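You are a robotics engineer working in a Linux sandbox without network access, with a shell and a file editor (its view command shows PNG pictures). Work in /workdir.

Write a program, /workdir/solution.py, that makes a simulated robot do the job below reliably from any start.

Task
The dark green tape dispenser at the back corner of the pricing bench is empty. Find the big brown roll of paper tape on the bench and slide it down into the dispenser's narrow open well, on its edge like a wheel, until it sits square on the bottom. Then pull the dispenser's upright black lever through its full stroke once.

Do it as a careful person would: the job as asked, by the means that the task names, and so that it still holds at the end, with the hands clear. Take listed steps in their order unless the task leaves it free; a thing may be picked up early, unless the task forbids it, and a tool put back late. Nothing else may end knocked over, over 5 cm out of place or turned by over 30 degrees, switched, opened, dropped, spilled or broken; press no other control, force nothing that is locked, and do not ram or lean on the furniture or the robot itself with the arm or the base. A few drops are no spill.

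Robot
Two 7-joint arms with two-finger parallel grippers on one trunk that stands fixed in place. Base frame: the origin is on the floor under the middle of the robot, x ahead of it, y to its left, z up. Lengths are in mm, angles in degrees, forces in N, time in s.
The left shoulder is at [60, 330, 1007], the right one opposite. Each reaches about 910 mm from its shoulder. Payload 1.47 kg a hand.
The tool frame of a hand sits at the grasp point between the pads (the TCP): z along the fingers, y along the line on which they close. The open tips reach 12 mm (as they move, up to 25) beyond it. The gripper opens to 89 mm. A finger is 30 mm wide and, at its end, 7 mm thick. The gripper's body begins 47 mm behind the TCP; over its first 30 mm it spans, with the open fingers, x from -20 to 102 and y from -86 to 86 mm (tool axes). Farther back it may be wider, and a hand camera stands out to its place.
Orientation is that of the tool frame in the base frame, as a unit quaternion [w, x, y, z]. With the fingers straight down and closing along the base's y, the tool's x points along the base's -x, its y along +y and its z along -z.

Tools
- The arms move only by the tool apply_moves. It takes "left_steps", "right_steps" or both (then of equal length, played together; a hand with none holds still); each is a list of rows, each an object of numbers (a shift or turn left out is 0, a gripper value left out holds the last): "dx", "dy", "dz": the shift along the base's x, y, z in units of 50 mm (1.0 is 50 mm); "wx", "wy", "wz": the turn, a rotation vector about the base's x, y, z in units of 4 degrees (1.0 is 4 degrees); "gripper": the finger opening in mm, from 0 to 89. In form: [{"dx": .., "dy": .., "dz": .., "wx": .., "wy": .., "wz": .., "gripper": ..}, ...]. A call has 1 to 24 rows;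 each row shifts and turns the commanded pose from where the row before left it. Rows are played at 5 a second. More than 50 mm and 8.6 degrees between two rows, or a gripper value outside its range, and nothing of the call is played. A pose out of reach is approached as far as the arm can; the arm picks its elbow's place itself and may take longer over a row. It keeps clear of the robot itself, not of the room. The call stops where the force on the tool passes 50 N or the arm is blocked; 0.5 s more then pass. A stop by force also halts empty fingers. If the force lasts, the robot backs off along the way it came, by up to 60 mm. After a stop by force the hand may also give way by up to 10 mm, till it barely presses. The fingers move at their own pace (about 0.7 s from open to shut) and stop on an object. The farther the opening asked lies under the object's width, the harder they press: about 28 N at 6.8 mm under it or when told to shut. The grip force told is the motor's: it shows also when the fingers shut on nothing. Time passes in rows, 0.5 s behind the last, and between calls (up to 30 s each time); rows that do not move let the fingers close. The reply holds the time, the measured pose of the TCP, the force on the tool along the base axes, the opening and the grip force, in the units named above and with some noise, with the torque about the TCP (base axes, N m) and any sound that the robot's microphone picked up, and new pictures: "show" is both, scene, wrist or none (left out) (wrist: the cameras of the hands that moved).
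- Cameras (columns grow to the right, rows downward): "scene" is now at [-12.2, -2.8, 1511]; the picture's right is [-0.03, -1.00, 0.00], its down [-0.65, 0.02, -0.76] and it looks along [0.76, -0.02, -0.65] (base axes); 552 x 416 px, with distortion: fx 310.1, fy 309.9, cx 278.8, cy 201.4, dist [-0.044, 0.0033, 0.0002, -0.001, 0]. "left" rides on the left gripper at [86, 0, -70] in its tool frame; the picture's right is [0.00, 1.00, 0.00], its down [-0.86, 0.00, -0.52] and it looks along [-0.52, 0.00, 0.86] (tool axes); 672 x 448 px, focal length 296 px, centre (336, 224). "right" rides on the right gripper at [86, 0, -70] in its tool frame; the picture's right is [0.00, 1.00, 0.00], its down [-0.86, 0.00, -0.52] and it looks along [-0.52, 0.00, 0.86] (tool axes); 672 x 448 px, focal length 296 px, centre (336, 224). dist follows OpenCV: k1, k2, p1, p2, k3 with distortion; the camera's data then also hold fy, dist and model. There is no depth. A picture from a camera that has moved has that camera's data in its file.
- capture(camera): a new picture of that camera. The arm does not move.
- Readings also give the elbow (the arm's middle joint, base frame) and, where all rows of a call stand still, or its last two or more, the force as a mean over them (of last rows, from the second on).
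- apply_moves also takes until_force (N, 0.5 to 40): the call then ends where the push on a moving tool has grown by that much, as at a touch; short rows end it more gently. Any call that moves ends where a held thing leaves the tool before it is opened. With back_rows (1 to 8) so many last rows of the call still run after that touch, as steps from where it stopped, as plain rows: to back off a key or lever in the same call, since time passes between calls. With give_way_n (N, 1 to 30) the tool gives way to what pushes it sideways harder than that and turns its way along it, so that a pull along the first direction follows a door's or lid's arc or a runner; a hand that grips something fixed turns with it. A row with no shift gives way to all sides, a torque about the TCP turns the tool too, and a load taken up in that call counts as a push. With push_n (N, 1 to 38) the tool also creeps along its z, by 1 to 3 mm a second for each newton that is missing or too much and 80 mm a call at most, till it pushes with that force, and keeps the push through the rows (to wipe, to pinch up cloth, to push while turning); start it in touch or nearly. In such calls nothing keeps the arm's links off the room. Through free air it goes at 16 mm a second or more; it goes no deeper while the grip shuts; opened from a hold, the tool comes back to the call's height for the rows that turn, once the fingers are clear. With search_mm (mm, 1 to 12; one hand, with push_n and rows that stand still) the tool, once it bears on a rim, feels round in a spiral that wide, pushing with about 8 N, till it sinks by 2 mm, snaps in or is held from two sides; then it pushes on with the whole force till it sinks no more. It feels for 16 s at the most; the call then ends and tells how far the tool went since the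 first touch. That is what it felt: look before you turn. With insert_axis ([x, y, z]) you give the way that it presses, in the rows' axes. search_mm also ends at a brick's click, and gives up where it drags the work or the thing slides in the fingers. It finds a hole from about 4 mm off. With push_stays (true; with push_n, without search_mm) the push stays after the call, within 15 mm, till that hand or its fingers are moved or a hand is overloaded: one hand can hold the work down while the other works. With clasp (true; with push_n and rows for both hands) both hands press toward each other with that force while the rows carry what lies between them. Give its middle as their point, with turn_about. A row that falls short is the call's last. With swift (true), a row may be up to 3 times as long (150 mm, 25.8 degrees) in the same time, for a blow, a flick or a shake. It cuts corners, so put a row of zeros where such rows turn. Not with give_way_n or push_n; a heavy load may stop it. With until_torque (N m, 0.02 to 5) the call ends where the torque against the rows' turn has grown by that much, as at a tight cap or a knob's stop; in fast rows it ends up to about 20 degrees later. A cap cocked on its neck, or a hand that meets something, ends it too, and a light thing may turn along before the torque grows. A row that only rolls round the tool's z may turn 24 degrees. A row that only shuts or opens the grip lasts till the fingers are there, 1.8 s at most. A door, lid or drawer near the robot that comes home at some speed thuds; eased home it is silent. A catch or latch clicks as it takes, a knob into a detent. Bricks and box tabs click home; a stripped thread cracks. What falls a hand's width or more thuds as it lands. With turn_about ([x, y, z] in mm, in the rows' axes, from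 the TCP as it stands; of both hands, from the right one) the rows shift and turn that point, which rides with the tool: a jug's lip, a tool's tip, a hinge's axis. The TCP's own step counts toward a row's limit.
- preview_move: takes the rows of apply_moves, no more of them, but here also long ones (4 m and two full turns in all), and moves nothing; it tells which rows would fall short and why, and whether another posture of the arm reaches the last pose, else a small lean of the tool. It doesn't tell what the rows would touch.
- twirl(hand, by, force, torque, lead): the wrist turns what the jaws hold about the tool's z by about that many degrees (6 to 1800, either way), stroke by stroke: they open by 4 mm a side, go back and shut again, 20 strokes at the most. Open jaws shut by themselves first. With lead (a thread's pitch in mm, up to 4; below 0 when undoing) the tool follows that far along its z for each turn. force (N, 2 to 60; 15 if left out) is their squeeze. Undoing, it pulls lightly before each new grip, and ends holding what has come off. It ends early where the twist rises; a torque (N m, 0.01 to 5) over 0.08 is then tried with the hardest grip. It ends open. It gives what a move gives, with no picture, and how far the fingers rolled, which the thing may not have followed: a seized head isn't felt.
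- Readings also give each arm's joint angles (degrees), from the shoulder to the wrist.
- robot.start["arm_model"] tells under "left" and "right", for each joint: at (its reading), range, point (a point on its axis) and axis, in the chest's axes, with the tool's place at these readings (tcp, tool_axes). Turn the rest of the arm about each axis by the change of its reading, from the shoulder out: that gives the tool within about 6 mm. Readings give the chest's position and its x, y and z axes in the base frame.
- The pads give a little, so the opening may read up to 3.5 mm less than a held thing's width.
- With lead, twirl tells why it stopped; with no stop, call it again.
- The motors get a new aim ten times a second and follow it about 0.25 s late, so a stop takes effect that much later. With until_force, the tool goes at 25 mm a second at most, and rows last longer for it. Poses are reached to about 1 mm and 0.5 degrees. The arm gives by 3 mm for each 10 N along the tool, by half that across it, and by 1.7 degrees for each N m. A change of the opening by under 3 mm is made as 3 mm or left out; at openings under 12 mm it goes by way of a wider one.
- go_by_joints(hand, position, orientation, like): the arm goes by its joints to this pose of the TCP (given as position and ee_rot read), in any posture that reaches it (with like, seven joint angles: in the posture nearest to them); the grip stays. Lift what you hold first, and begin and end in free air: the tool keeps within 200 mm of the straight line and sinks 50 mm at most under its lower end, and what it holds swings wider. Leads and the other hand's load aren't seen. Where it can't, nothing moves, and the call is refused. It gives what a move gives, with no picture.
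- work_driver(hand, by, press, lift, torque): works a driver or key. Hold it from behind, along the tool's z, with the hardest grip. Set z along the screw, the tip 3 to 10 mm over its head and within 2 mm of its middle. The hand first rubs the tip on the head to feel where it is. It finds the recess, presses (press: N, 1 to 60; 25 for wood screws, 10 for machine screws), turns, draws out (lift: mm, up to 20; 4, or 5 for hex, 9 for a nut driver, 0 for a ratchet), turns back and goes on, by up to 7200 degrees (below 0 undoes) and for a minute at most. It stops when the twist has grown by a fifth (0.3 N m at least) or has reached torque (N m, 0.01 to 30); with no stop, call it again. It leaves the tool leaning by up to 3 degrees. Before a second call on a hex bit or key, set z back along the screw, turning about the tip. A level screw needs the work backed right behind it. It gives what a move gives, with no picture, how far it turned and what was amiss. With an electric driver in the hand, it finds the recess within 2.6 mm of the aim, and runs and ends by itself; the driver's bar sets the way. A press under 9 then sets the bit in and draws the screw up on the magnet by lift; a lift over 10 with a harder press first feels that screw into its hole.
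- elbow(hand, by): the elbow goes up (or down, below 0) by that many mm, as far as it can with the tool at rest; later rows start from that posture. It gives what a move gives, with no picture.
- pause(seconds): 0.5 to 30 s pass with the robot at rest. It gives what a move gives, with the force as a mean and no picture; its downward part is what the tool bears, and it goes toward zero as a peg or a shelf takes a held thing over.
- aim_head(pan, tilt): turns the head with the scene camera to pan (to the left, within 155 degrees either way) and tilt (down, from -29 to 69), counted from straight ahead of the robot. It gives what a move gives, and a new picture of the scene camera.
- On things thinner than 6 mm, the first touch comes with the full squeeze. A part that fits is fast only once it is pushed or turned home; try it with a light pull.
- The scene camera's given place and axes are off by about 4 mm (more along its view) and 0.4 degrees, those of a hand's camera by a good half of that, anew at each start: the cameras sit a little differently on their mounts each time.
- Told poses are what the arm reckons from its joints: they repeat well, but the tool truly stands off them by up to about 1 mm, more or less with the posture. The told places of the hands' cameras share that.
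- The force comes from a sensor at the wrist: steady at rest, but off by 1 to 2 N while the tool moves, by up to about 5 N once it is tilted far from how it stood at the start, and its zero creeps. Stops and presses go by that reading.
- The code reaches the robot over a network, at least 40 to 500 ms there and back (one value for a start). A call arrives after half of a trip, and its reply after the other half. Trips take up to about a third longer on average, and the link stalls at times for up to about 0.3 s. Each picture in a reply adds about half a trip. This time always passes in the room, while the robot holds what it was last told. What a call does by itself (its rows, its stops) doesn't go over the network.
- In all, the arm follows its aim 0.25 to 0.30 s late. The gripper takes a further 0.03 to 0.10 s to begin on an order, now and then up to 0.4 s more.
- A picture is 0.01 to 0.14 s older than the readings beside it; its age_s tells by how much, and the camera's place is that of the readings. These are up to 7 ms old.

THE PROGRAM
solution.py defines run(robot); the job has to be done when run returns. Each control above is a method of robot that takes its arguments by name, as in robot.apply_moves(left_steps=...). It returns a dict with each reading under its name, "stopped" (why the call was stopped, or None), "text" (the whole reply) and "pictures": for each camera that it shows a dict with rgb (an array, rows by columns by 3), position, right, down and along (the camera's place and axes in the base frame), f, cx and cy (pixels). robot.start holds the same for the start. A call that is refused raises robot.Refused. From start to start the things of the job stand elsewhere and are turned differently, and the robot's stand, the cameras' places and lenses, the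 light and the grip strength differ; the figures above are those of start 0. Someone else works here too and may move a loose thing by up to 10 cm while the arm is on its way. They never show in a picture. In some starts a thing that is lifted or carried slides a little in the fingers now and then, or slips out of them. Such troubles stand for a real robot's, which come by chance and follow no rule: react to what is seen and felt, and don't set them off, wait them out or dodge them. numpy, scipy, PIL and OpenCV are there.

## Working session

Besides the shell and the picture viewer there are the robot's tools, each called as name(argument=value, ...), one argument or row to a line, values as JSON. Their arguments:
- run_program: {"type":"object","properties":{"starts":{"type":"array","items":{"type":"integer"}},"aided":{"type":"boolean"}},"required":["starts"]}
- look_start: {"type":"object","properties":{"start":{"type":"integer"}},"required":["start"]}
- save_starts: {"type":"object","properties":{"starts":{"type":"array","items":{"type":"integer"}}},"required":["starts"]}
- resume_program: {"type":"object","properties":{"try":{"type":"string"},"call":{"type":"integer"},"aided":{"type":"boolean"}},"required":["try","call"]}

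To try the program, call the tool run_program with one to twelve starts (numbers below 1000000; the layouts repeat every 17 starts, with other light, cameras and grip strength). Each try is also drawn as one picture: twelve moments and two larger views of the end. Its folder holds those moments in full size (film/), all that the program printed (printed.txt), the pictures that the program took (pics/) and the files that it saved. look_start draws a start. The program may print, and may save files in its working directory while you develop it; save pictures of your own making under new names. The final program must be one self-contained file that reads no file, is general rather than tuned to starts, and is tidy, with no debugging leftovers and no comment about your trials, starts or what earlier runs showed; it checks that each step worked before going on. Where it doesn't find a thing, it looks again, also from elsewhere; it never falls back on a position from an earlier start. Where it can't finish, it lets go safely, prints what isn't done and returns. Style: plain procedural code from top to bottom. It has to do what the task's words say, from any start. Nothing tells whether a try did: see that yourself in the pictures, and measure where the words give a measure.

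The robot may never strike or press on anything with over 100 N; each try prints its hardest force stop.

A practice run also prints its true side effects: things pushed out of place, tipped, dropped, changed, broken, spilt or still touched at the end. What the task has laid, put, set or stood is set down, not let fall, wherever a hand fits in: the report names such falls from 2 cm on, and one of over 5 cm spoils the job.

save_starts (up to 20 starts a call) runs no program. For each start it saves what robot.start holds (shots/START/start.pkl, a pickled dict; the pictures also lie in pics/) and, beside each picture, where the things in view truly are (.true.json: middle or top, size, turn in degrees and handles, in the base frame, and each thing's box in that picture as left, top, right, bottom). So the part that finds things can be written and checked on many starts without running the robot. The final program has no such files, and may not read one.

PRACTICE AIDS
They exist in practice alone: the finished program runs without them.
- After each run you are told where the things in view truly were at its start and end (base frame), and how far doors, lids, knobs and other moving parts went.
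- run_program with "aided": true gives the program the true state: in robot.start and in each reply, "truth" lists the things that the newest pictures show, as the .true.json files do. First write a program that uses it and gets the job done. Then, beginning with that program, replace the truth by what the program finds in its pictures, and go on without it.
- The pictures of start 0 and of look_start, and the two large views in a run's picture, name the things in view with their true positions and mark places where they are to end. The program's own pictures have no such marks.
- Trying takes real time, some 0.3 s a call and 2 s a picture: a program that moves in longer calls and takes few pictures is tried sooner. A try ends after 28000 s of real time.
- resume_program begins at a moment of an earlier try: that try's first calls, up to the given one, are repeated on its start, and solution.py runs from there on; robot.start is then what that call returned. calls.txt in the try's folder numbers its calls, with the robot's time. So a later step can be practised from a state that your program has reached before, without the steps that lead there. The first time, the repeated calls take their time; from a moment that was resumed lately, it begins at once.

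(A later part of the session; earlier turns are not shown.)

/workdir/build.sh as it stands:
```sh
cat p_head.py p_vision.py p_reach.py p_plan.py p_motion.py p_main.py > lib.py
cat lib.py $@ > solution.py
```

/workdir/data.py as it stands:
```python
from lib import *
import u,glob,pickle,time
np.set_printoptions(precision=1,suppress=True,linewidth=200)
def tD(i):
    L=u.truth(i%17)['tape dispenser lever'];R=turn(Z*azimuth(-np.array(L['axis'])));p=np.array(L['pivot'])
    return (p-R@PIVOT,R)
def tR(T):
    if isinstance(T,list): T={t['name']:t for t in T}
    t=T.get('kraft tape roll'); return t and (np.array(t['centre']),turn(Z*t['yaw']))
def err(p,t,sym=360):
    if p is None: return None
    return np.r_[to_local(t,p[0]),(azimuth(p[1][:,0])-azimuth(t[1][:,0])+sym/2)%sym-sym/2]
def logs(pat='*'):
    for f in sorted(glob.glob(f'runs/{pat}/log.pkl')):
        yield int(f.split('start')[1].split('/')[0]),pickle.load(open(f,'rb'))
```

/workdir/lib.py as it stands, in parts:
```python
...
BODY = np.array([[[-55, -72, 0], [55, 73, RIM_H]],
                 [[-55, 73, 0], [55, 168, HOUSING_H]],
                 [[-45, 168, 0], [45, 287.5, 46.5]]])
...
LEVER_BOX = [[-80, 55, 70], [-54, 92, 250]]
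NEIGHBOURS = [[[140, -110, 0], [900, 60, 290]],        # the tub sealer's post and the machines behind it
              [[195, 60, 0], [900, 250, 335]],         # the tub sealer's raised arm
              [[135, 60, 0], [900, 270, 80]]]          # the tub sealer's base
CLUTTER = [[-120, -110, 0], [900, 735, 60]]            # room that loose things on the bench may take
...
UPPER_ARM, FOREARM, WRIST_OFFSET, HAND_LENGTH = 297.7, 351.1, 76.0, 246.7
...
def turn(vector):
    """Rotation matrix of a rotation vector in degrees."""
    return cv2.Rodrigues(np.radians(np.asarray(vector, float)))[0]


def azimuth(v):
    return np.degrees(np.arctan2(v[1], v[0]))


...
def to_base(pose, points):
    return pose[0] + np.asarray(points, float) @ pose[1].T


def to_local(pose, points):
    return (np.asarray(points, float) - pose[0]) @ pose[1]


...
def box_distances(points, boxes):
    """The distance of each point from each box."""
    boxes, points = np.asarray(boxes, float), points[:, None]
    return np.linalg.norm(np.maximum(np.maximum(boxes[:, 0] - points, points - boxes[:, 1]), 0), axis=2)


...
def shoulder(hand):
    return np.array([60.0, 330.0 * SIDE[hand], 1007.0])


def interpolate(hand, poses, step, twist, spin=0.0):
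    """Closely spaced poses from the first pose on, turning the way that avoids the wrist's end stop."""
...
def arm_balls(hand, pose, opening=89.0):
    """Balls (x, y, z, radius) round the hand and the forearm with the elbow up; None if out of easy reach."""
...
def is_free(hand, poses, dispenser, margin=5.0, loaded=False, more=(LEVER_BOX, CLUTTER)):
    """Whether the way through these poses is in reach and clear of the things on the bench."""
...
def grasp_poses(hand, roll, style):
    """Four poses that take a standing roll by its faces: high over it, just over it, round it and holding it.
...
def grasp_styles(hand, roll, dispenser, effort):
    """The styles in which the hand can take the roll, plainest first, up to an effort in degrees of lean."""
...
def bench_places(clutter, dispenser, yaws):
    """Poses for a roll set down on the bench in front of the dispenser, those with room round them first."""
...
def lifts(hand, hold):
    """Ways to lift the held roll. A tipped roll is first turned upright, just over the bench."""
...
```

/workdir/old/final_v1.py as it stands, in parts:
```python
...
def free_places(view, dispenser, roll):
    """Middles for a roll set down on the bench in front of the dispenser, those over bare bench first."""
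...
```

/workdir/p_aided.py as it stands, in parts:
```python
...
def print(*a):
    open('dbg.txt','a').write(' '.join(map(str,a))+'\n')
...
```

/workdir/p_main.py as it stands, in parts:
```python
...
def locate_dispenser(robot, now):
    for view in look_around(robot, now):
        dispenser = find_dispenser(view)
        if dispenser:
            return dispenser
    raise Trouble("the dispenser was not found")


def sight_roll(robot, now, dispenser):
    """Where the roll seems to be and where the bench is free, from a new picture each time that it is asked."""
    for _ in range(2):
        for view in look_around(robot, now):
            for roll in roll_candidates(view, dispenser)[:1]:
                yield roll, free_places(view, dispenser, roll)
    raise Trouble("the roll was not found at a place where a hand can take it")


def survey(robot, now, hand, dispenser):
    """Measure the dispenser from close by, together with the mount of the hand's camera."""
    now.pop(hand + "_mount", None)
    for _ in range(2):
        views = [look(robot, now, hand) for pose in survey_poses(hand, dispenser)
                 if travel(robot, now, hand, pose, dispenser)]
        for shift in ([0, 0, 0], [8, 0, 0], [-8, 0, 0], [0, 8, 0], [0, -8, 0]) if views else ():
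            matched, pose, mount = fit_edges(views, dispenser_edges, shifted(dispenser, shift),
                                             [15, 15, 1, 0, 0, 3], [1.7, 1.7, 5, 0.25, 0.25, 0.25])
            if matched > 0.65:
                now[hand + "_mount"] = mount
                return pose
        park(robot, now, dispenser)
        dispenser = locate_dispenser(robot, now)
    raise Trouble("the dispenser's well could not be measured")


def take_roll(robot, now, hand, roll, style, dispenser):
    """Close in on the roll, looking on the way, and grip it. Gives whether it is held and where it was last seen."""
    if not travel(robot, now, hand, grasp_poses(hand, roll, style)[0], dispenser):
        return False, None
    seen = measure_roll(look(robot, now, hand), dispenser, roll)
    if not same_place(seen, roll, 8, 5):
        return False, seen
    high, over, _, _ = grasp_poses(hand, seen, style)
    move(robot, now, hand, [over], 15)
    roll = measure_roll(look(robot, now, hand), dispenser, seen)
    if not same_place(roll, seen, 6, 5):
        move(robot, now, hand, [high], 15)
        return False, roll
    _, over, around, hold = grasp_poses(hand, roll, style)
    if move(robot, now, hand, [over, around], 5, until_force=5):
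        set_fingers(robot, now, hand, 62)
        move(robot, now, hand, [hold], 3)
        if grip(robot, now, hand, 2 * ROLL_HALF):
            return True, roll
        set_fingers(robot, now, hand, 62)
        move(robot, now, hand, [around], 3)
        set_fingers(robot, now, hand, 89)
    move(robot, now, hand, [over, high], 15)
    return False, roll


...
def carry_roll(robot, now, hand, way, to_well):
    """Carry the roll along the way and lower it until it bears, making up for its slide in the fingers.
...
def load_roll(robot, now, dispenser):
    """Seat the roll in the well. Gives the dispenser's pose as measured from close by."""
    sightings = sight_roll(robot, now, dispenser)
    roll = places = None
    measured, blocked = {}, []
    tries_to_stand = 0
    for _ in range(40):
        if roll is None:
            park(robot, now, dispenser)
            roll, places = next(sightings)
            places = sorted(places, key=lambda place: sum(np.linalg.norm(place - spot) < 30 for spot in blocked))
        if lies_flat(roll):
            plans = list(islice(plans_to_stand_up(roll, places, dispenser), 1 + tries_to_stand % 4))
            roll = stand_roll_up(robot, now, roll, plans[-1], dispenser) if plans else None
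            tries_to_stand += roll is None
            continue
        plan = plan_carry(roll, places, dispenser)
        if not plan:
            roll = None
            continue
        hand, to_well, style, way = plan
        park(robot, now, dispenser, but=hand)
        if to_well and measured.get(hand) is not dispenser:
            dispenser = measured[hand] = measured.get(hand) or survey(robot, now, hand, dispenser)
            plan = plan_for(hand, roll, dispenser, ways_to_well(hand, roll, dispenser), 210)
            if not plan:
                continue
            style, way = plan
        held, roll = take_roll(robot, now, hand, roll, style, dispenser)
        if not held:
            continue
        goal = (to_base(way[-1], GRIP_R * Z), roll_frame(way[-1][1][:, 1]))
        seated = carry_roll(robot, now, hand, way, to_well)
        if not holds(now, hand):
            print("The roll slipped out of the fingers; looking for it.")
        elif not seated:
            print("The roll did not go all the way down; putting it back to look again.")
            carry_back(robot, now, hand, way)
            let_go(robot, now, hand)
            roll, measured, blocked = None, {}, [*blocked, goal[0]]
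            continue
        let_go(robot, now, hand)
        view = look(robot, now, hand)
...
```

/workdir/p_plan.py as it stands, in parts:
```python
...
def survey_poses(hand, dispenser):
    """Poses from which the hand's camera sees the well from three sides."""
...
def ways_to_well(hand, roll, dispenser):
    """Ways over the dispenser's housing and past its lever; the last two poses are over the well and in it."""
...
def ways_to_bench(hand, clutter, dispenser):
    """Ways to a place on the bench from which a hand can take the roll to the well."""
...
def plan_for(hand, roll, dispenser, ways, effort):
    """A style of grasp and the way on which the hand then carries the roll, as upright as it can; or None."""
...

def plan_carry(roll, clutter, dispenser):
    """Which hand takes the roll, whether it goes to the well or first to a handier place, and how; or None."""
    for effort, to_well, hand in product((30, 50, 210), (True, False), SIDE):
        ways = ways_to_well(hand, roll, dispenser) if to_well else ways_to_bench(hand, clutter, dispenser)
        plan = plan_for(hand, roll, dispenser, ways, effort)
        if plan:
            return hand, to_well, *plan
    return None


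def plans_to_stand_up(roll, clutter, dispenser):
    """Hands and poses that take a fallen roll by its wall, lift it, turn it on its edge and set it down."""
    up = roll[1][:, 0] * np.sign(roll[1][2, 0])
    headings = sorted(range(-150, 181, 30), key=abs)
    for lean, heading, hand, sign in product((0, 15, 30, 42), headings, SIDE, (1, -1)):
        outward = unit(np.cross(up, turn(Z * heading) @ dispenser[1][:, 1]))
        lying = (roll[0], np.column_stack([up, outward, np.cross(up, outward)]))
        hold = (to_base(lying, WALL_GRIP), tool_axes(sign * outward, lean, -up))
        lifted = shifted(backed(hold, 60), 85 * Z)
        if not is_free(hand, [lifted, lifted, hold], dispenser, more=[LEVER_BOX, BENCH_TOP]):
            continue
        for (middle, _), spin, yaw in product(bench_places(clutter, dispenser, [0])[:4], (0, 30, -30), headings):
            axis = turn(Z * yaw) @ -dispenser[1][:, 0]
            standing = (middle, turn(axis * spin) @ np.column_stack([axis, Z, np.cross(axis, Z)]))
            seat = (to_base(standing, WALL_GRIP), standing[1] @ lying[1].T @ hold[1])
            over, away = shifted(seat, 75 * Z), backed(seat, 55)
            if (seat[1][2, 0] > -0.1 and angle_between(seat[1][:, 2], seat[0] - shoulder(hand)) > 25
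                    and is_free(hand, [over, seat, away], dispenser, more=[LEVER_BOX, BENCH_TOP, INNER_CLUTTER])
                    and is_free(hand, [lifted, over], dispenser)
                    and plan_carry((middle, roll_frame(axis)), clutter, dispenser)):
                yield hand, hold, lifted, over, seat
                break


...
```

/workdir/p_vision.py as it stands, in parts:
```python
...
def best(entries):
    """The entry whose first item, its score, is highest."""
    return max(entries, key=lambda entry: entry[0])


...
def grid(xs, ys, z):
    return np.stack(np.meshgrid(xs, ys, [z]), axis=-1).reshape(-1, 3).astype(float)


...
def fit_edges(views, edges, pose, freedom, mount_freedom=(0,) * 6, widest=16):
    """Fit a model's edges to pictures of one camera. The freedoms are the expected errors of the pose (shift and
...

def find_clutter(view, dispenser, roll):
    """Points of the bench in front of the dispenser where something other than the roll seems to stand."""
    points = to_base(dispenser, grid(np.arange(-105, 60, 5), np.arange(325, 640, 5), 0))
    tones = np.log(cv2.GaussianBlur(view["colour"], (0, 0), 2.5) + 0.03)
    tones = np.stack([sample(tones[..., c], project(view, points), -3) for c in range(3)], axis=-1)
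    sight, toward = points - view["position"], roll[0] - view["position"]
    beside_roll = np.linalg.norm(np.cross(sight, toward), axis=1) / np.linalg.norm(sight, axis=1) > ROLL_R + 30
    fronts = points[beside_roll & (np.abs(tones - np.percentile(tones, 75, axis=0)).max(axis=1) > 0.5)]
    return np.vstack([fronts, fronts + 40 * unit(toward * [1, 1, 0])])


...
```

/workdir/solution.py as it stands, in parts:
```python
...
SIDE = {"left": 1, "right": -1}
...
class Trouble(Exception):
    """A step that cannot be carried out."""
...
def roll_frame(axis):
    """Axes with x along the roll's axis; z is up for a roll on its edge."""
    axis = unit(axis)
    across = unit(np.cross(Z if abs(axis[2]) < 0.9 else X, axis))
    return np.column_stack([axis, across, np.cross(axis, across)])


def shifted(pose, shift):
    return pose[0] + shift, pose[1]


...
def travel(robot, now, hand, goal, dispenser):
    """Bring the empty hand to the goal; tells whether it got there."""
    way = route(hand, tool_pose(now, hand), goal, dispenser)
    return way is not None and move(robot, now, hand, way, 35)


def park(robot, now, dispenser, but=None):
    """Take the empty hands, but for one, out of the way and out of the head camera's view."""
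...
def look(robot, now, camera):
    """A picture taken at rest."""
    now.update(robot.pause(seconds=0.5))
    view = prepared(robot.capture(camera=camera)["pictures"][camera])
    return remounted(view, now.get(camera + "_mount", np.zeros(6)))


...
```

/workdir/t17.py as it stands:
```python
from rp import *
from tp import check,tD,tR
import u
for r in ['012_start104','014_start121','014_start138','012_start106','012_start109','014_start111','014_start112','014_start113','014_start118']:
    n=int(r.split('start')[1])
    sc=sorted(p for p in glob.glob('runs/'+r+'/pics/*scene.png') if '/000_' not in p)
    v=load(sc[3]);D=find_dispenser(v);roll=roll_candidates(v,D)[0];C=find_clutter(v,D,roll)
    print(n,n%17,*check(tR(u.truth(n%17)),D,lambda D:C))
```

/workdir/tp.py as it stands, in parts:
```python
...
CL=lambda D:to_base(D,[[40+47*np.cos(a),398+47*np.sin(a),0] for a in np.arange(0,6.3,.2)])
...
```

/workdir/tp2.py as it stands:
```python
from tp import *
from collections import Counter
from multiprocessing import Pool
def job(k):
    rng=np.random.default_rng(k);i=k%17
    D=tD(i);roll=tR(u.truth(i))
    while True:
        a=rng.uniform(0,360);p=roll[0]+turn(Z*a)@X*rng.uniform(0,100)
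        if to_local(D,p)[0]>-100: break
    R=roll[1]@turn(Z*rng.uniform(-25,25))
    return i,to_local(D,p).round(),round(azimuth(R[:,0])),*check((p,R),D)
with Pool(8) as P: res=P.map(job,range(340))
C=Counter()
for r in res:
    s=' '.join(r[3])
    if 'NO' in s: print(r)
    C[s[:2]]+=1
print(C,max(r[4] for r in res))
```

```bash
cd /workdir && python - <<'E'
s=open('p_vision.py').read()
s=s.replace("grid(np.arange(-105, 60, 5), np.arange(325, 640, 5), 0))","grid(np.arange(-85, 60, 5), np.arange(325, 640, 5), 0))")
open('p_vision.py','w').write(s)
s=open('p_main.py').read()
s=s.replace("free_places(view, dispenser, roll)","find_clutter(view, dispenser, roll)")
s=s.replace('"""Where the roll seems to be and where the bench is free, from a new picture each time that it is asked."""','"""Where the roll and other things seem to stand, from a new picture each time that it is asked."""')
s=s.replace('''    roll = places = None
    measured, blocked = {}, []
    tries_to_stand = 0
''','''    roll = clutter = None
    measured, blocked = {}, []
    tries_to_stand, set_down = 0, False
''')
s=s.replace('''            roll, places = next(sightings)
            places = sorted(places, key=lambda place: sum(np.linalg.norm(place - spot) < 30 for spot in blocked))
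''','''            roll, clutter = next(sightings)
            clutter = np.vstack([clutter, *blocked])
''')
s=s.replace("plans_to_stand_up(roll, places, dispenser)","plans_to_stand_up(roll, clutter, dispenser)")
s=s.replace("plan = plan_carry(roll, places, dispenser)","plan = plan_carry(roll, clutter, dispenser, set_down)")
s=s.replace('''        seated = carry_roll(robot, now, hand, way, to_well)
''','''        seated = carry_roll(robot, now, hand, way, to_well)
        set_down = seated and not to_well
''')
a=s.index('def survey(');b=s.index('def take_roll')
s=s[:a]+'''def survey(robot, now, hand, dispenser):
    """Measure the dispenser from close by, together with the mount of the hand's camera."""
    now.pop(hand + "_mount", None)
    for enough in (0.72, 0.6):
        views = [look(robot, now, hand) for pose in survey_poses(hand, dispenser)
                 if travel(robot, now, hand, pose, dispenser)]
        likely = [dispenser, *filter(None, map(find_dispenser, views))]
        nearby = [shifted(dispenser, shift) for shift in grid(range(-24, 25, 12), range(-24, 25, 12), 0)]
        for guesses in (likely, nearby) if views else ():
            matched, pose, mount = best(fit_edges(views, dispenser_edges, guess, [15, 15, 1, 0, 0, 3],
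                                                  [1.7, 1.7, 5, 0.25, 0.25, 0.25]) for guess in guesses)
            if matched > enough:
                now[hand + "_mount"] = mount
                return pose
        park(robot, now, dispenser)
        dispenser = locate_dispenser(robot, now)
    raise Trouble("the dispenser's well could not be measured")


'''+s[b:]
open('p_main.py','w').write(s)
s=open('p_plan.py').read()
a=s.index('def plan_carry(');b=s.index('def plans_to_stand_up')
s=s[:a]+'''def plan_carry(roll, clutter, dispenser, set_down=False):
    """Which hand takes the roll, whether it goes to the well or first to a handier place, and how; or None.
    A roll that was just set down at such a place goes to the well even if that takes more effort."""
    for effort, to_well, hand in product((70, 210) if set_down else (30, 50, 210), (True, False), SIDE):
        ways = ways_to_well(hand, roll, dispenser) if to_well else ways_to_bench(hand, clutter, dispenser)
        plan = plan_for(hand, roll, dispenser, ways, effort)
        if plan:
            return hand, to_well, *plan
    return None


'''+s[b:]
s=s.replace('roll_frame(axis)), clutter, dispenser)','roll_frame(axis)), clutter, dispenser, set_down=True)')
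open('p_plan.py','w').write(s)
E
sh build.sh; awk 'length>120' solution.py; python t17.py | tail -2;  (time python tp2.py) 2>&1 | tail -14 | cut -c1-200; cat tp4.py
```

```text
113 11 ['lB(-10, 0) tilt1 [10, 20, 10, 10] at [-70. 370.] -20', 'rW(20, 0) tilt1 [20, 30, 20, 0, 0, 0, 0] sv3'] 0.7
118 16 ['lB(0, 17) tilt0 [17, 17, 10, 10] at [-50. 370.] -40', 'rW(30, 0) tilt2 [30, 35, 20, 5, 0, 0, 0] sv3'] 2.1
(2, array([-47., 533.,  62.]), 134, ['NOPLAN'], 12.2)
(11, array([-31., 370.,  62.]), -34, ['lB(-30, 0) tilt4 [30, 55, 20, 20] at [-70. 370.] -20 NOROUTE1 NOROUTE2', 'rW(20, 0) tilt1 [20, 30, 20, 5, 0, 0, 0] sv3'], 3.9)
(16, array([ 28., 493.,  62.]), -20, ['NOPLAN'], 11.4)
(2, array([-28., 524.,  62.]), 132, ['NOPLAN'], 13.1)
(2, array([-48., 525.,  62.]), 150, ['NOPLAN'], 13.1)
(2, array([-46., 531.,  62.]), 134, ['NOPLAN'], 3.3)
(15, array([-76., 144.,  62.]), 0, ['NOPLAN'], 1.4)
Counter({'lW': 179, 'lB': 139, 'rW': 16, 'NO': 6}) 34.4

real	1m14.314s
user	2m25.557s
sys	0m0.107s
from data import *
print(tool_axes(Y,-30)[:,0])
for i in (0,1,2,4,7,12,16):
  D=tD(i);places=to_base(D,[[x,y,62] for y in range(370,571,40) for x in (-50,-70)])
  for q in ([-50,400,25],[11,493,25],[100,520,25]):
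    t0=time.time();P=next(plans_to_stand_up((to_base(D,q),roll_frame(Z)),places,D),None)
    print(i,q,P and (P[0],'f',P[1][1][:,2],'u',to_local(D,P[1][0])-q,'seat',to_local(D,P[4][0]),P[4][1][:,2]@D[1],'cam',P[4][1][:,0]@D[1]),round(time.time()-t0,1))
```

```bash
cd /workdir && cat > t18.py <<'E'
from tp import *
for i,q,a in [(2,[-47,533,62],134),(2,[-28,524,62],132),(2,[-48,525,62],150),(16,[28,493,62],-20)]:
    D=tD(i);roll=(to_base(D,q),turn(Z*a));h='left'
    print(roll[0],np.linalg.norm(roll[0]-shoulder(h)))
    S=grasp_styles(h,roll,D,210);print([s[1:] for s in S])
    W=list(islice(ways_to_bench(h,CL(D),D),20))
    for s in S:
        hold=grasp_poses(h,roll,s)[-1]
        for lift in lifts(h,hold):
            print(s[1:],is_free(h,[hold,*lift],D,margin=2),[arm_balls(h,p) is not None for p in lift],sum(is_free(h,[lift[-1],lift[-1],w[0]],D,loaded=True) for w in W),is_free(h,[lift[-1],lift[-1]],D,loaded=True),[int(arm_balls(h,p) is not None) for p in interpolate(h,[lift[-1],W[0][0]],40,20)])
E
python t18.py | head -50
```

```text
[899.8 153.5 912. ] 863.389779410897
[]
[906.9 133.7 912. ] 874.4991588526423
[]
[893.4 148.6 912. ] 858.2336523946187
[]
[854.6 143.2 912. ] 821.725727687158
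[]
```

```bash
cd /workdir && cat > t18.py <<'E'
from tp import *
def why(h,pose,D):
    b=arm_balls(h,pose)
    if b is None:
        fl=pose[0]-HAND_LENGTH*pose[1][:,2];return f'R{np.linalg.norm(fl-shoulder(h)):.0f}'
    d=box_distances(to_local(D,b[:,:3]),[*BODY,*NEIGHBOURS,LEVER_BOX,CLUTTER])-b[:,3:]
    k=np.unravel_index(d.argmin(),d.shape);return f'{d.min():.0f}(b{k[0]},x{k[1]})'
for i,q,a in [(2,[-47,533,62],134),(2,[-48,525,62],150),(16,[28,493,62],-20)]:
    D=tD(i);roll=(to_base(D,q),turn(Z*a));h='left'
    away=roll[1][:,0]*np.sign(roll[1][:,0]@(roll[0]-shoulder(h)));print(azimuth(away),azimuth(roll[0]-shoulder(h)))
    for tip in (0,17,32):
      for lean in (-60,-30,0,30,60):
        print(tip,lean,[[why(h,p,D) for p in grasp_poses(h,roll,(s*away,s*lean,s*tip))] for s in (1,-1)])
E
python t18.py | tr -d "'"
```

```text
-45.99999999999999 -11.867661983679664
0 -60 [[R767, R1054, R1022, R1022], [R767, R1054, R1022, R1022]]
0 -30 [[98(b3,x7), R984, R960, R960], [98(b0,x7), R984, R960, R960]]
0 0 [[107(b3,x7), R892, R880, R880], [89(b8,x7), R892, R880, R880]]
0 30 [[103(b3,x7), R801, R801, R801], [79(b8,x7), R801, R801, R801]]
0 60 [[57(b11,x6), R739, R748, R748], [22(b8,x7), R739, R748, R748]]
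17 -60 [[R731, R1029, R997, R980], [R731, R1029, R997, R980]]
17 -30 [[95(b3,x7), R938, R913, R893], [95(b0,x7), R938, R913, R893]]
17 0 [[109(b3,x7), R833, R821, R797], [109(b0,x7), R833, R821, R797]]
17 30 [[100(b3,x7), R744, R745, R719], [71(b8,x7), R744, R745, R719]]
17 60 [[78(b11,x6), 19(b3,x7), R714, -1(b3,x7)], [41(b8,x7), -18(b8,x7), R714, -27(b8,x7)]]
32 -60 [[R719, R1010, R977, R946], [R719, R1010, R977, R946]]
32 -30 [[89(b3,x7), R899, R875, R837], [89(b0,x7), R899, R875, R837]]
32 0 [[105(b3,x7), R781, R770, R725], [105(b0,x7), R781, R770, R725]]
32 30 [[103(b3,x7), 42(b3,x7), -0(b3,x7), 12(b3,x7)], [103(b0,x7), 42(b0,x7), -0(b0,x7), 12(b0,x7)]]
32 60 [[71(b3,x7), 9(b3,x7), -14(b3,x7), 1(b3,x7)], [49(b8,x7), -13(b8,x7), -27(b8,x7), -27(b8,x7)]]
-29.999999999999996 -12.280960911583684
0 -60 [[R730, R986, R961, R961], [R730, R986, R961, R961]]
0 -30 [[95(b3,x7), R940, R921, R921], [95(b0,x7), R940, R921, R921]]
0 0 [[105(b3,x7), R887, R875, R875], [105(b0,x7), R887, R875, R875]]
0 30 [[92(b3,x7), R841, R835, R835], [92(b0,x7), R841, R835, R835]]
0 60 [[R863, R817, R814, R814], [R863, R817, R814, R814]]
17 -60 [[58(b3,x7), R956, R931, R910], [R684, R956, R931, R910]]
17 -30 [[93(b3,x7), R884, R865, R839], [93(b0,x7), R884, R865, R839]]
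17 0 [[104(b3,x7), R818, R806, R777], [104(b0,x7), R818, R806, R777]]
17 30 [[96(b3,x7), R779, R773, R744], [96(b0,x7), R779, R773, R744]]
17 60 [[R866, R780, R778, R752], [-23(b11,x1), R780, R778, R752]]
32 -60 [[56(b3,x7), R931, R906, R867], [R664, R931, R906, R867]]
32 -30 [[92(b3,x7), R837, R818, R769], [92(b0,x7), R837, R818, R769]]
32 0 [[103(b3,x7), R758, R746, 14(b3,x7)], [103(b0,x7), R758, R746, 14(b0,x7)]]
32 30 [[97(b3,x7), R724, R719, 5(b3,x7)], [97(b0,x7), R724, R719, 5(b0,x7)]]
32 60 [[R868, R750, R748, -11(b3,x7)], [20(b11,x1), R750, R748, -27(b8,x7)]]
-20.0 -13.229802831445536
0 -60 [[74(b3,x7), R902, R883, R883], [74(b0,x7), R902, R883, R883]]
0 -30 [[104(b3,x7), R876, R860, R860], [104(b0,x7), R876, R860, R860]]
0 0 [[111(b3,x7), R852, R839, R839], [111(b0,x7), R852, R839, R839]]
0 30 [[93(b3,x7), R838, R827, R827], [93(b0,x7), R838, R827, R827]]
0 60 [[R870, R837, R827, R827], [R870, R837, R827, R827]]
17 -60 [[71(b3,x7), R870, R850, R827], [71(b0,x7), R870, R850, R827]]
17 -30 [[102(b3,x7), R816, R800, R772], [102(b0,x7), R816, R800, R772]]
17 0 [[109(b3,x7), R780, R767, R737], [109(b0,x7), R780, R767, R737]]
17 30 [[97(b3,x7), R775, R764, R735], [97(b0,x7), R775, R764, R735]]
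17 60 [[R873, R802, R791, R766], [R873, R802, R791, R766]]
32 -60 [[71(b3,x7), R843, R823, R780], [71(b0,x7), R843, R823, R780]]
32 -30 [[102(b3,x7), R764, R748, -2(b3,x7)], [102(b0,x7), R764, R748, -2(b0,x7)]]
32 0 [[109(b3,x7), R717, 6(b3,x7), 3(b3,x7)], [109(b0,x7), R717, 6(b0,x7), 3(b0,x7)]]
32 30 [[97(b3,x7), R720, R710, -2(b3,x7)], [97(b0,x7), R720, R710, -2(b0,x7)]]
32 60 [[R875, R773, R762, R715], [-8(b11,x1), R773, R762, R715]]
```

```bash
cd /workdir && sed -i 's/from data import \*/from tp import */; s/places=to_base(D,.*$/places=CL(D)/' tp4.py && python tp4.py | awk '{print $1,$2,$3,$4,$5,$NF}' | tr '\n' ';'; python - <<'E'
from lib import *
D=(np.array([475,-138,850.]),np.eye(3))
print(len(bench_places(np.vstack([np.zeros((0,3)),*[]]),D,[0])), np.vstack([np.zeros((0,3)),*[np.ones(3)]]))
E
cp solution.py old/final_v3.py
```

```text
[-0.9 0. -0.5]   -0.5];0 [-50, 400, 25] ('left', 0.1;0 [11, 493, 25] ('left', 0.1;0 [100, 520, 25] ('left', 0.1;1 [-50, 400, 25] ('left', 0.1;1 [11, 493, 25] ('left', 0.1;1 [100, 520, 25] ('left', 0.1;2 [-50, 400, 25] ('left', 0.6;2 [11, 493, 25] None 0.1;2 [100, 520, 25] None 0.1;4 [-50, 400, 25] ('left', 0.1;4 [11, 493, 25] ('left', 0.1;4 [100, 520, 25] ('left', 0.1;7 [-50, 400, 25] ('left', 0.1;7 [11, 493, 25] ('left', 0.1;7 [100, 520, 25] ('left', 0.1;12 [-50, 400, 25] ('left', 0.0;12 [11, 493, 25] ('left', 0.0;12 [100, 520, 25] ('left', 0.0;16 [-50, 400, 25] ('left', 0.6;16 [11, 493, 25] ('left', 0.6;16 [100, 520, 25] None 0.1;12 [[1. 1. 1.]]
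```

run_program(
  starts=[117,134,155,172,130,135,126,119,120,122,123,124],
)

```text
start 117: the program ran to its end; ended at 147 s after 70 calls; force stops 0; side effects: none; picture: runs/015_start117/film.png
truly, at the start (base frame, mm): kraft tape roll middle [398.0, 101.0, 912.0], turned 1.0 degrees; tape dispenser lever middle [408.0, -63.0, 1040.0], turned to -0.0 degrees (shut 0.0, open 60.0); cabbage pickle tub middle [583.0, 260.0, 880.0], turned -180.0 degrees; tub sealer press lever middle [730.0, -23.0, 1068.0], turned to -0.0 degrees (shut 0.0, open 35.0)
truly, at the end (base frame, mm): kraft tape roll middle [476.0, -142.0, 924.0], turned 0.0 degrees; tape dispenser lever middle [408.0, -63.0, 1040.0], turned to -0.0 degrees (shut 0.0, open 60.0); thermometer read key middle [490.0, 495.0, 881.0], slid to -0.0 (shut 0.0, open 3.0); infrared thermometer middle [490.0, 477.0, 864.0], turned -180.0 degrees
truly, parts that move: tape dispenser lever turns from 0 (shut) to 60 (open) degrees: -0 at the start, -0 to 60 on the way, -0 at the end; tub sealer press lever turns from 0 (shut) to 35 (open) degrees: -0 at the start, -0 to -0 on the way, -0 at the end; thermometer read key slides from 0 (shut) to 3 (open) mm: -0 at the start, -0 to -0 on the way, -0 at the end; tub sealer power switch turns from -25 (shut) to 25 (open) degrees: -25 at the start, -25 to -25 on the way, -25 at the end; tub sealer carriage slides from 0 (shut) to 120 (open) mm: 0 at the start, 0 to 0 on the way, 0 at the end
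Done: the roll sits in the well and the lever went through its stroke once.

start 134: the program ran to its end; ended at 165 s after 83 calls; force stops 0; side effects: none; picture: runs/015_start134/film.png
truly, at the start (base frame, mm): kraft tape roll middle [398.0, 101.0, 912.0], turned 1.0 degrees; tape dispenser lever middle [408.0, -63.0, 1040.0], turned to -0.0 degrees (shut 0.0, open 60.0); tub sealer press lever middle [730.0, -23.0, 1068.0], turned to -0.0 degrees (shut 0.0, open 35.0)
truly, at the end (base frame, mm): kraft tape roll middle [475.0, -133.0, 924.0], turned 0.0 degrees; tape dispenser lever middle [408.0, -63.0, 1040.0], turned to -0.0 degrees (shut 0.0, open 60.0); thermometer read key middle [490.0, 495.0, 881.0], slid to -0.0 (shut 0.0, open 3.0); infrared thermometer middle [490.0, 477.0, 864.0], turned 180.0 degrees
truly, parts that move: tape dispenser lever turns from 0 (shut) to 60 (open) degrees: -0 at the start, -0 to 60 on the way, -0 at the end; tub sealer press lever turns from 0 (shut) to 35 (open) degrees: -0 at the start, -0 to -0 on the way, -0 at the end; thermometer read key slides from 0 (shut) to 3 (open) mm: -0 at the start, -0 to -0 on the way, -0 at the end; tub sealer power switch turns from -25 (shut) to 25 (open) degrees: -25 at the start, -25 to -25 on the way, -25 at the end; tub sealer carriage slides from 0 (shut) to 120 (open) mm: 0 at the start, 0 to 0 on the way, 0 at the end
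The roll slipped out of the fingers; looking for it.
Done: the roll sits in the well and the lever went through its stroke once.

start 155: the program ran to its end; ended at 168 s after 91 calls; force stops 0; side effects: none; picture: runs/015_start155/film.png
truly, at the start (base frame, mm): kraft tape roll middle [868.0, 178.0, 912.0], turned 125.0 degrees; tape dispenser lever middle [562.0, -156.0, 1040.0], turned to -0.0 degrees (shut 0.0, open 60.0)
truly, at the end (base frame, mm): kraft tape roll middle [554.0, -260.0, 923.0], turned 135.0 degrees; tape dispenser lever middle [562.0, -156.0, 1040.0], turned to -0.0 degrees (shut 0.0, open 60.0)
truly, parts that move: tape dispenser lever turns from 0 (shut) to 60 (open) degrees: -0 at the start, -0 to 60 on the way, -0 at the end; thermometer read key slides from 0 (shut) to 3 (open) mm: -0 at the start, -0 to -0 on the way, -0 at the end; tub sealer power switch turns from -25 (shut) to 25 (open) degrees: -25 at the start, -25 to -25 on the way, -25 at the end; tub sealer press lever turns from 0 (shut) to 35 (open) degrees: -0 at the start, -0 to -0 on the way, -0 at the end; tub sealer carriage slides from 0 (shut) to 120 (open) mm: 0 at the start, 0 to 0 on the way, 0 at the end
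Done: the roll sits in the well and the lever went through its stroke once.

start 172: the program ran to its end; ended at 202 s after 91 calls; force stops 0; side effects: none; picture: runs/015_start172/film.png
truly, at the start (base frame, mm): kraft tape roll middle [868.0, 178.0, 912.0], turned 125.0 degrees; tape dispenser lever middle [562.0, -156.0, 1040.0], turned to -0.0 degrees (shut 0.0, open 60.0)
truly, at the end (base frame, mm): kraft tape roll middle [556.0, -256.0, 924.0], turned 135.0 degrees; tape dispenser lever middle [562.0, -156.0, 1040.0], turned to -0.0 degrees (shut 0.0, open 60.0)
truly, parts that move: tape dispenser lever turns from 0 (shut) to 60 (open) degrees: -0 at the start, -0 to 60 on the way, -0 at the end; pricing bench fourth bay top drawer slides from 0 (shut) to 336 (open) mm: 0 at the start, 0 to 0 on the way, 0 at the end; thermometer read key slides from 0 (shut) to 3 (open) mm: -0 at the start, -0 to -0 on the way, -0 at the end; tub sealer power switch turns from -25 (shut) to 25 (open) degrees: -25 at the start, -25 to -25 on the way, -25 at the end; tub sealer press lever turns from 0 (shut) to 35 (open) degrees: -0 at the start, -0 to -0 on the way, -0 at the end; tub sealer carriage slides from 0 (shut) to 120 (open) mm: 0 at the start, 0 to 0 on the way, 0 at the end
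Done: the roll sits in the well and the lever went through its stroke once.

start 130: the program ran to its end; ended at 166 s after 89 calls; force stops 0; side effects: none; picture: runs/015_start130/film.png
truly, at the start (base frame, mm): kraft tape roll middle [719.0, 179.0, 912.0], turned -35.0 degrees; tape dispenser roll well top [486.0, -186.0, 862.0], turned 135.0 degrees; tape dispenser lever middle [492.0, -86.0, 1040.0], turned to -0.0 degrees (shut 0.0, open 60.0); tub sealer press lever middle [747.0, -285.0, 1068.0], turned to -0.0 degrees (shut 0.0, open 35.0); tub sealer power switch middle [641.0, -231.0, 871.0], turned to -25.0 degrees (shut -25.0, open 25.0)
truly, at the end (base frame, mm): kraft tape roll middle [485.0, -186.0, 924.0], turned -45.0 degrees; tape dispenser lever middle [492.0, -86.0, 1040.0], turned to -0.0 degrees (shut 0.0, open 60.0)
truly, parts that move: tape dispenser lever turns from 0 (shut) to 60 (open) degrees: -0 at the start, -0 to 60 on the way, -0 at the end; tub sealer press lever turns from 0 (shut) to 35 (open) degrees: -0 at the start, -0 to -0 on the way, -0 at the end; tub sealer power switch turns from -25 (shut) to 25 (open) degrees: -25 at the start, -25 to -25 on the way, -25 at the end; thermometer read key slides from 0 (shut) to 3 (open) mm: -0 at the start, -0 to -0 on the way, -0 at the end; tub sealer carriage slides from 0 (shut) to 120 (open) mm: 0 at the start, 0 to 0 on the way, 0 at the end
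Done: the roll sits in the well and the lever went through its stroke once.

start 135: the program ran to its end; ended at 243 s after 128 calls; force stops 0; side effects: none; picture: runs/015_start135/film.png
truly, at the start (base frame, mm): kraft tape roll middle [770.0, 183.0, 912.0], turned -9.0 degrees; tape dispenser roll well top [486.0, -186.0, 862.0], turned 135.0 degrees; tape dispenser lever middle [492.0, -86.0, 1040.0], turned to -0.0 degrees (shut 0.0, open 60.0)
truly, at the end (base frame, mm): kraft tape roll middle [490.0, -183.0, 924.0], turned -45.0 degrees; tape dispenser lever middle [492.0, -86.0, 1040.0], turned to -0.0 degrees (shut 0.0, open 60.0)
truly, parts that move: tape dispenser lever turns from 0 (shut) to 60 (open) degrees: -0 at the start, -0 to 60 on the way, -0 at the end; thermometer read key slides from 0 (shut) to 3 (open) mm: -0 at the start, -0 to -0 on the way, -0 at the end; pricing bench fourth bay top drawer slides from 0 (shut) to 336 (open) mm: 0 at the start, 0 to 0 on the way, 0 at the end; tub sealer power switch turns from -25 (shut) to 25 (open) degrees: -25 at the start, -25 to -25 on the way, -25 at the end; tub sealer press lever turns from 0 (shut) to 35 (open) degrees: -0 at the start, -0 to -0 on the way, -0 at the end; tub sealer carriage slides from 0 (shut) to 120 (open) mm: 0 at the start, 0 to 0 on the way, 0 at the end
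The roll slipped out of the fingers; looking for it.
Done: the roll sits in the well and the lever went through its stroke once.

start 126: the program ran to its end; ended at 171 s after 88 calls; force stops 0; side effects: none; picture: runs/015_start126/film.png
truly, at the start (base frame, mm): kraft tape roll middle [583.0, 348.0, 912.0], turned 93.0 degrees; tape dispenser lever middle [558.0, -63.0, 1040.0], turned to -0.0 degrees (shut 0.0, open 60.0)
truly, at the end (base frame, mm): kraft tape roll middle [628.0, -142.0, 924.0], turned -180.0 degrees; tape dispenser lever middle [558.0, -63.0, 1040.0], turned to -0.0 degrees (shut 0.0, open 60.0)
truly, parts that move: tape dispenser lever turns from 0 (shut) to 60 (open) degrees: -0 at the start, -0 to 60 on the way, -0 at the end; thermometer read key slides from 0 (shut) to 3 (open) mm: -0 at the start, -0 to -0 on the way, -0 at the end; pricing bench fourth bay top drawer slides from 0 (shut) to 336 (open) mm: 0 at the start, 0 to 0 on the way, 0 at the end; tub sealer press lever turns from 0 (shut) to 35 (open) degrees: -0 at the start, -0 to -0 on the way, -0 at the end; tub sealer carriage slides from 0 (shut) to 120 (open) mm: 0 at the start, 0 to 0 on the way, 0 at the end; tub sealer power switch turns from -25 (shut) to 25 (open) degrees: -25 at the start, -25 to -25 on the way, -25 at the end
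Done: the roll sits in the well and the lever went through its stroke once.

start 119: the program ran to its end; ended at 132 s after 66 calls; force stops 0; side effects: none; picture: runs/015_start119/film.png
truly, at the start (base frame, mm): kraft tape roll middle [498.0, 255.0, 912.0], turned 10.0 degrees; tape dispenser lever middle [508.0, -213.0, 1040.0], turned to -0.0 degrees (shut 0.0, open 60.0)
truly, at the end (base frame, mm): kraft tape roll middle [577.0, -285.0, 923.0], turned 0.0 degrees; tape dispenser lever middle [508.0, -213.0, 1040.0], turned to -0.0 degrees (shut 0.0, open 60.0)
truly, parts that move: tape dispenser lever turns from 0 (shut) to 60 (open) degrees: -0 at the start, -0 to 60 on the way, -0 at the end; thermometer read key slides from 0 (shut) to 3 (open) mm: -0 at the start, -0 to -0 on the way, -0 at the end; tub sealer press lever turns from 0 (shut) to 35 (open) degrees: -0 at the start, -0 to -0 on the way, -0 at the end; tub sealer carriage slides from 0 (shut) to 120 (open) mm: 0 at the start, 0 to 0 on the way, 0 at the end; tub sealer power switch turns from -25 (shut) to 25 (open) degrees: -25 at the start, -25 to -25 on the way, -25 at the end; pricing bench fourth bay top drawer slides from 0 (shut) to 336 (open) mm: 0 at the start, 0 to 0 on the way, 0 at the end
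Done: the roll sits in the well and the lever went through its stroke once.

start 120: the program ran to its end; ended at 137 s after 67 calls; force stops 0; side effects: none; picture: runs/015_start120/film.png
truly, at the start (base frame, mm): kraft tape roll middle [340.0, 453.0, 912.0], turned -7.0 degrees; tape dispenser roll well top [425.0, -138.0, 862.0], turned 180.0 degrees; tape dispenser lever middle [358.0, -63.0, 1040.0], turned to -0.0 degrees (shut 0.0, open 60.0); tub sealer press lever middle [680.0, -23.0, 1068.0], turned to -0.0 degrees (shut 0.0, open 35.0)
truly, at the end (base frame, mm): kraft tape roll middle [425.0, -135.0, 924.0], turned 0.0 degrees; tape dispenser lever middle [358.0, -63.0, 1040.0], turned to -0.0 degrees (shut 0.0, open 60.0); thermometer read key middle [440.0, 495.0, 881.0], slid to -0.0 (shut 0.0, open 3.0); infrared thermometer middle [440.0, 477.0, 864.0], turned 180.0 degrees; cabbage pickle tub middle [498.0, 260.0, 880.0], turned 180.0 degrees
truly, parts that move: tape dispenser lever turns from 0 (shut) to 60 (open) degrees: -0 at the start, -0 to 60 on the way, -0 at the end; tub sealer press lever turns from 0 (shut) to 35 (open) degrees: -0 at the start, -0 to -0 on the way, -0 at the end; thermometer read key slides from 0 (shut) to 3 (open) mm: -0 at the start, -0 to -0 on the way, -0 at the end; tub sealer power switch turns from -25 (shut) to 25 (open) degrees: -25 at the start, -25 to -25 on the way, -25 at the end; tub sealer carriage slides from 0 (shut) to 120 (open) mm: 0 at the start, 0 to 0 on the way, 0 at the end
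Done: the roll sits in the well and the lever went through its stroke once.

start 122: the program ran to its end; ended at 137 s after 68 calls; force stops 0; side effects: none; picture: runs/015_start122/film.png
truly, at the start (base frame, mm): kraft tape roll middle [348.0, 309.0, 912.0], turned -10.0 degrees; tape dispenser lever middle [358.0, -63.0, 1040.0], turned to -0.0 degrees (shut 0.0, open 60.0); cabbage pickle tub middle [535.0, 260.0, 880.0], turned 180.0 degrees; tub sealer press lever middle [680.0, -23.0, 1068.0], turned to -0.0 degrees (shut 0.0, open 35.0)
truly, at the end (base frame, mm): kraft tape roll middle [427.0, -141.0, 923.0], turned 0.0 degrees; tape dispenser lever middle [358.0, -63.0, 1040.0], turned to -0.0 degrees (shut 0.0, open 60.0); thermometer read key middle [440.0, 495.0, 881.0], slid to -0.0 (shut 0.0, open 3.0); infrared thermometer middle [440.0, 477.0, 864.0], turned 180.0 degrees
truly, parts that move: tape dispenser lever turns from 0 (shut) to 60 (open) degrees: -0 at the start, -0 to 60 on the way, -0 at the end; tub sealer press lever turns from 0 (shut) to 35 (open) degrees: -0 at the start, -0 to -0 on the way, -0 at the end; thermometer read key slides from 0 (shut) to 3 (open) mm: -0 at the start, -0 to -0 on the way, -0 at the end; tub sealer power switch turns from -25 (shut) to 25 (open) degrees: -25 at the start, -25 to -25 on the way, -25 at the end; tub sealer carriage slides from 0 (shut) to 120 (open) mm: 0 at the start, 0 to 0 on the way, 0 at the end
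Done: the roll sits in the well and the lever went through its stroke once.

start 123: the program ran to its end; ended at 157 s after 89 calls; force stops 0; side effects: none; picture: runs/015_start123/film.png
truly, at the start (base frame, mm): kraft tape roll middle [623.0, 379.0, 912.0], turned -160.0 degrees; tape dispenser lever middle [458.0, -163.0, 1040.0], turned to -0.0 degrees (shut 0.0, open 60.0)
truly, at the end (base frame, mm): kraft tape roll middle [528.0, -237.0, 924.0], turned -180.0 degrees; tape dispenser lever middle [458.0, -163.0, 1040.0], turned to -0.0 degrees (shut 0.0, open 60.0); thermometer read key middle [540.0, 395.0, 881.0], slid to -0.0 (shut 0.0, open 3.0); infrared thermometer middle [540.0, 377.0, 864.0], turned 180.0 degrees
truly, parts that move: tape dispenser lever turns from 0 (shut) to 60 (open) degrees: -0 at the start, -0 to 60 on the way, -0 at the end; thermometer read key slides from 0 (shut) to 3 (open) mm: -0 at the start, -0 to -0 on the way, -0 at the end; pricing bench fourth bay top drawer slides from 0 (shut) to 336 (open) mm: 0 at the start, 0 to 0 on the way, 0 at the end; tub sealer press lever turns from 0 (shut) to 35 (open) degrees: -0 at the start, -0 to -0 on the way, -0 at the end; tub sealer carriage slides from 0 (shut) to 120 (open) mm: 0 at the start, 0 to 0 on the way, 0 at the end; tub sealer power switch turns from -25 (shut) to 25 (open) degrees: -25 at the start, -25 to -25 on the way, -25 at the end
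Done: the roll sits in the well and the lever went through its stroke once.

start 124: the program ran to its end; ended at 182 s after 103 calls; force stops 0; side effects: none; picture: runs/015_start124/film.png
truly, at the start (base frame, mm): kraft tape roll middle [546.0, 435.0, 912.0], turned 87.0 degrees; tape dispenser roll well top [425.0, -138.0, 862.0], turned 180.0 degrees; tape dispenser lever middle [358.0, -63.0, 1040.0], turned to -0.0 degrees (shut 0.0, open 60.0); tub sealer press lever middle [680.0, -23.0, 1068.0], turned to -0.0 degrees (shut 0.0, open 35.0); tub sealer power switch middle [567.0, -60.0, 871.0], turned to -25.0 degrees (shut -25.0, open 25.0); cabbage pickle tub middle [512.0, 260.0, 880.0], turned 180.0 degrees; tub sealer carriage middle [680.0, 3.0, 903.0], slid to 0.0 (shut 0.0, open 120.0)
truly, at the end (base frame, mm): kraft tape roll middle [426.0, -133.0, 924.0], turned -180.0 degrees; tape dispenser lever middle [358.0, -63.0, 1040.0], turned to -0.0 degrees (shut 0.0, open 60.0); thermometer read key middle [440.0, 495.0, 881.0], slid to -0.0 (shut 0.0, open 3.0); infrared thermometer middle [440.0, 477.0, 864.0], turned 180.0 degrees
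truly, parts that move: tape dispenser lever turns from 0 (shut) to 60 (open) degrees: -0 at the start, -0 to 60 on the way, -0 at the end; tub sealer press lever turns from 0 (shut) to 35 (open) degrees: -0 at the start, -0 to -0 on the way, -0 at the end; tub sealer power switch turns from -25 (shut) to 25 (open) degrees: -25 at the start, -25 to -25 on the way, -25 at the end; tub sealer carriage slides from 0 (shut) to 120 (open) mm: 0 at the start, 0 to 0 on the way, 0 at the end; thermometer read key slides from 0 (shut) to 3 (open) mm: -0 at the start, -0 to -0 on the way, -0 at the end
The roll slipped out of the fingers; looking for it.
The roll slipped out of the fingers; looking for it.
Done: the roll sits in the well and the lever went through its stroke once.
```

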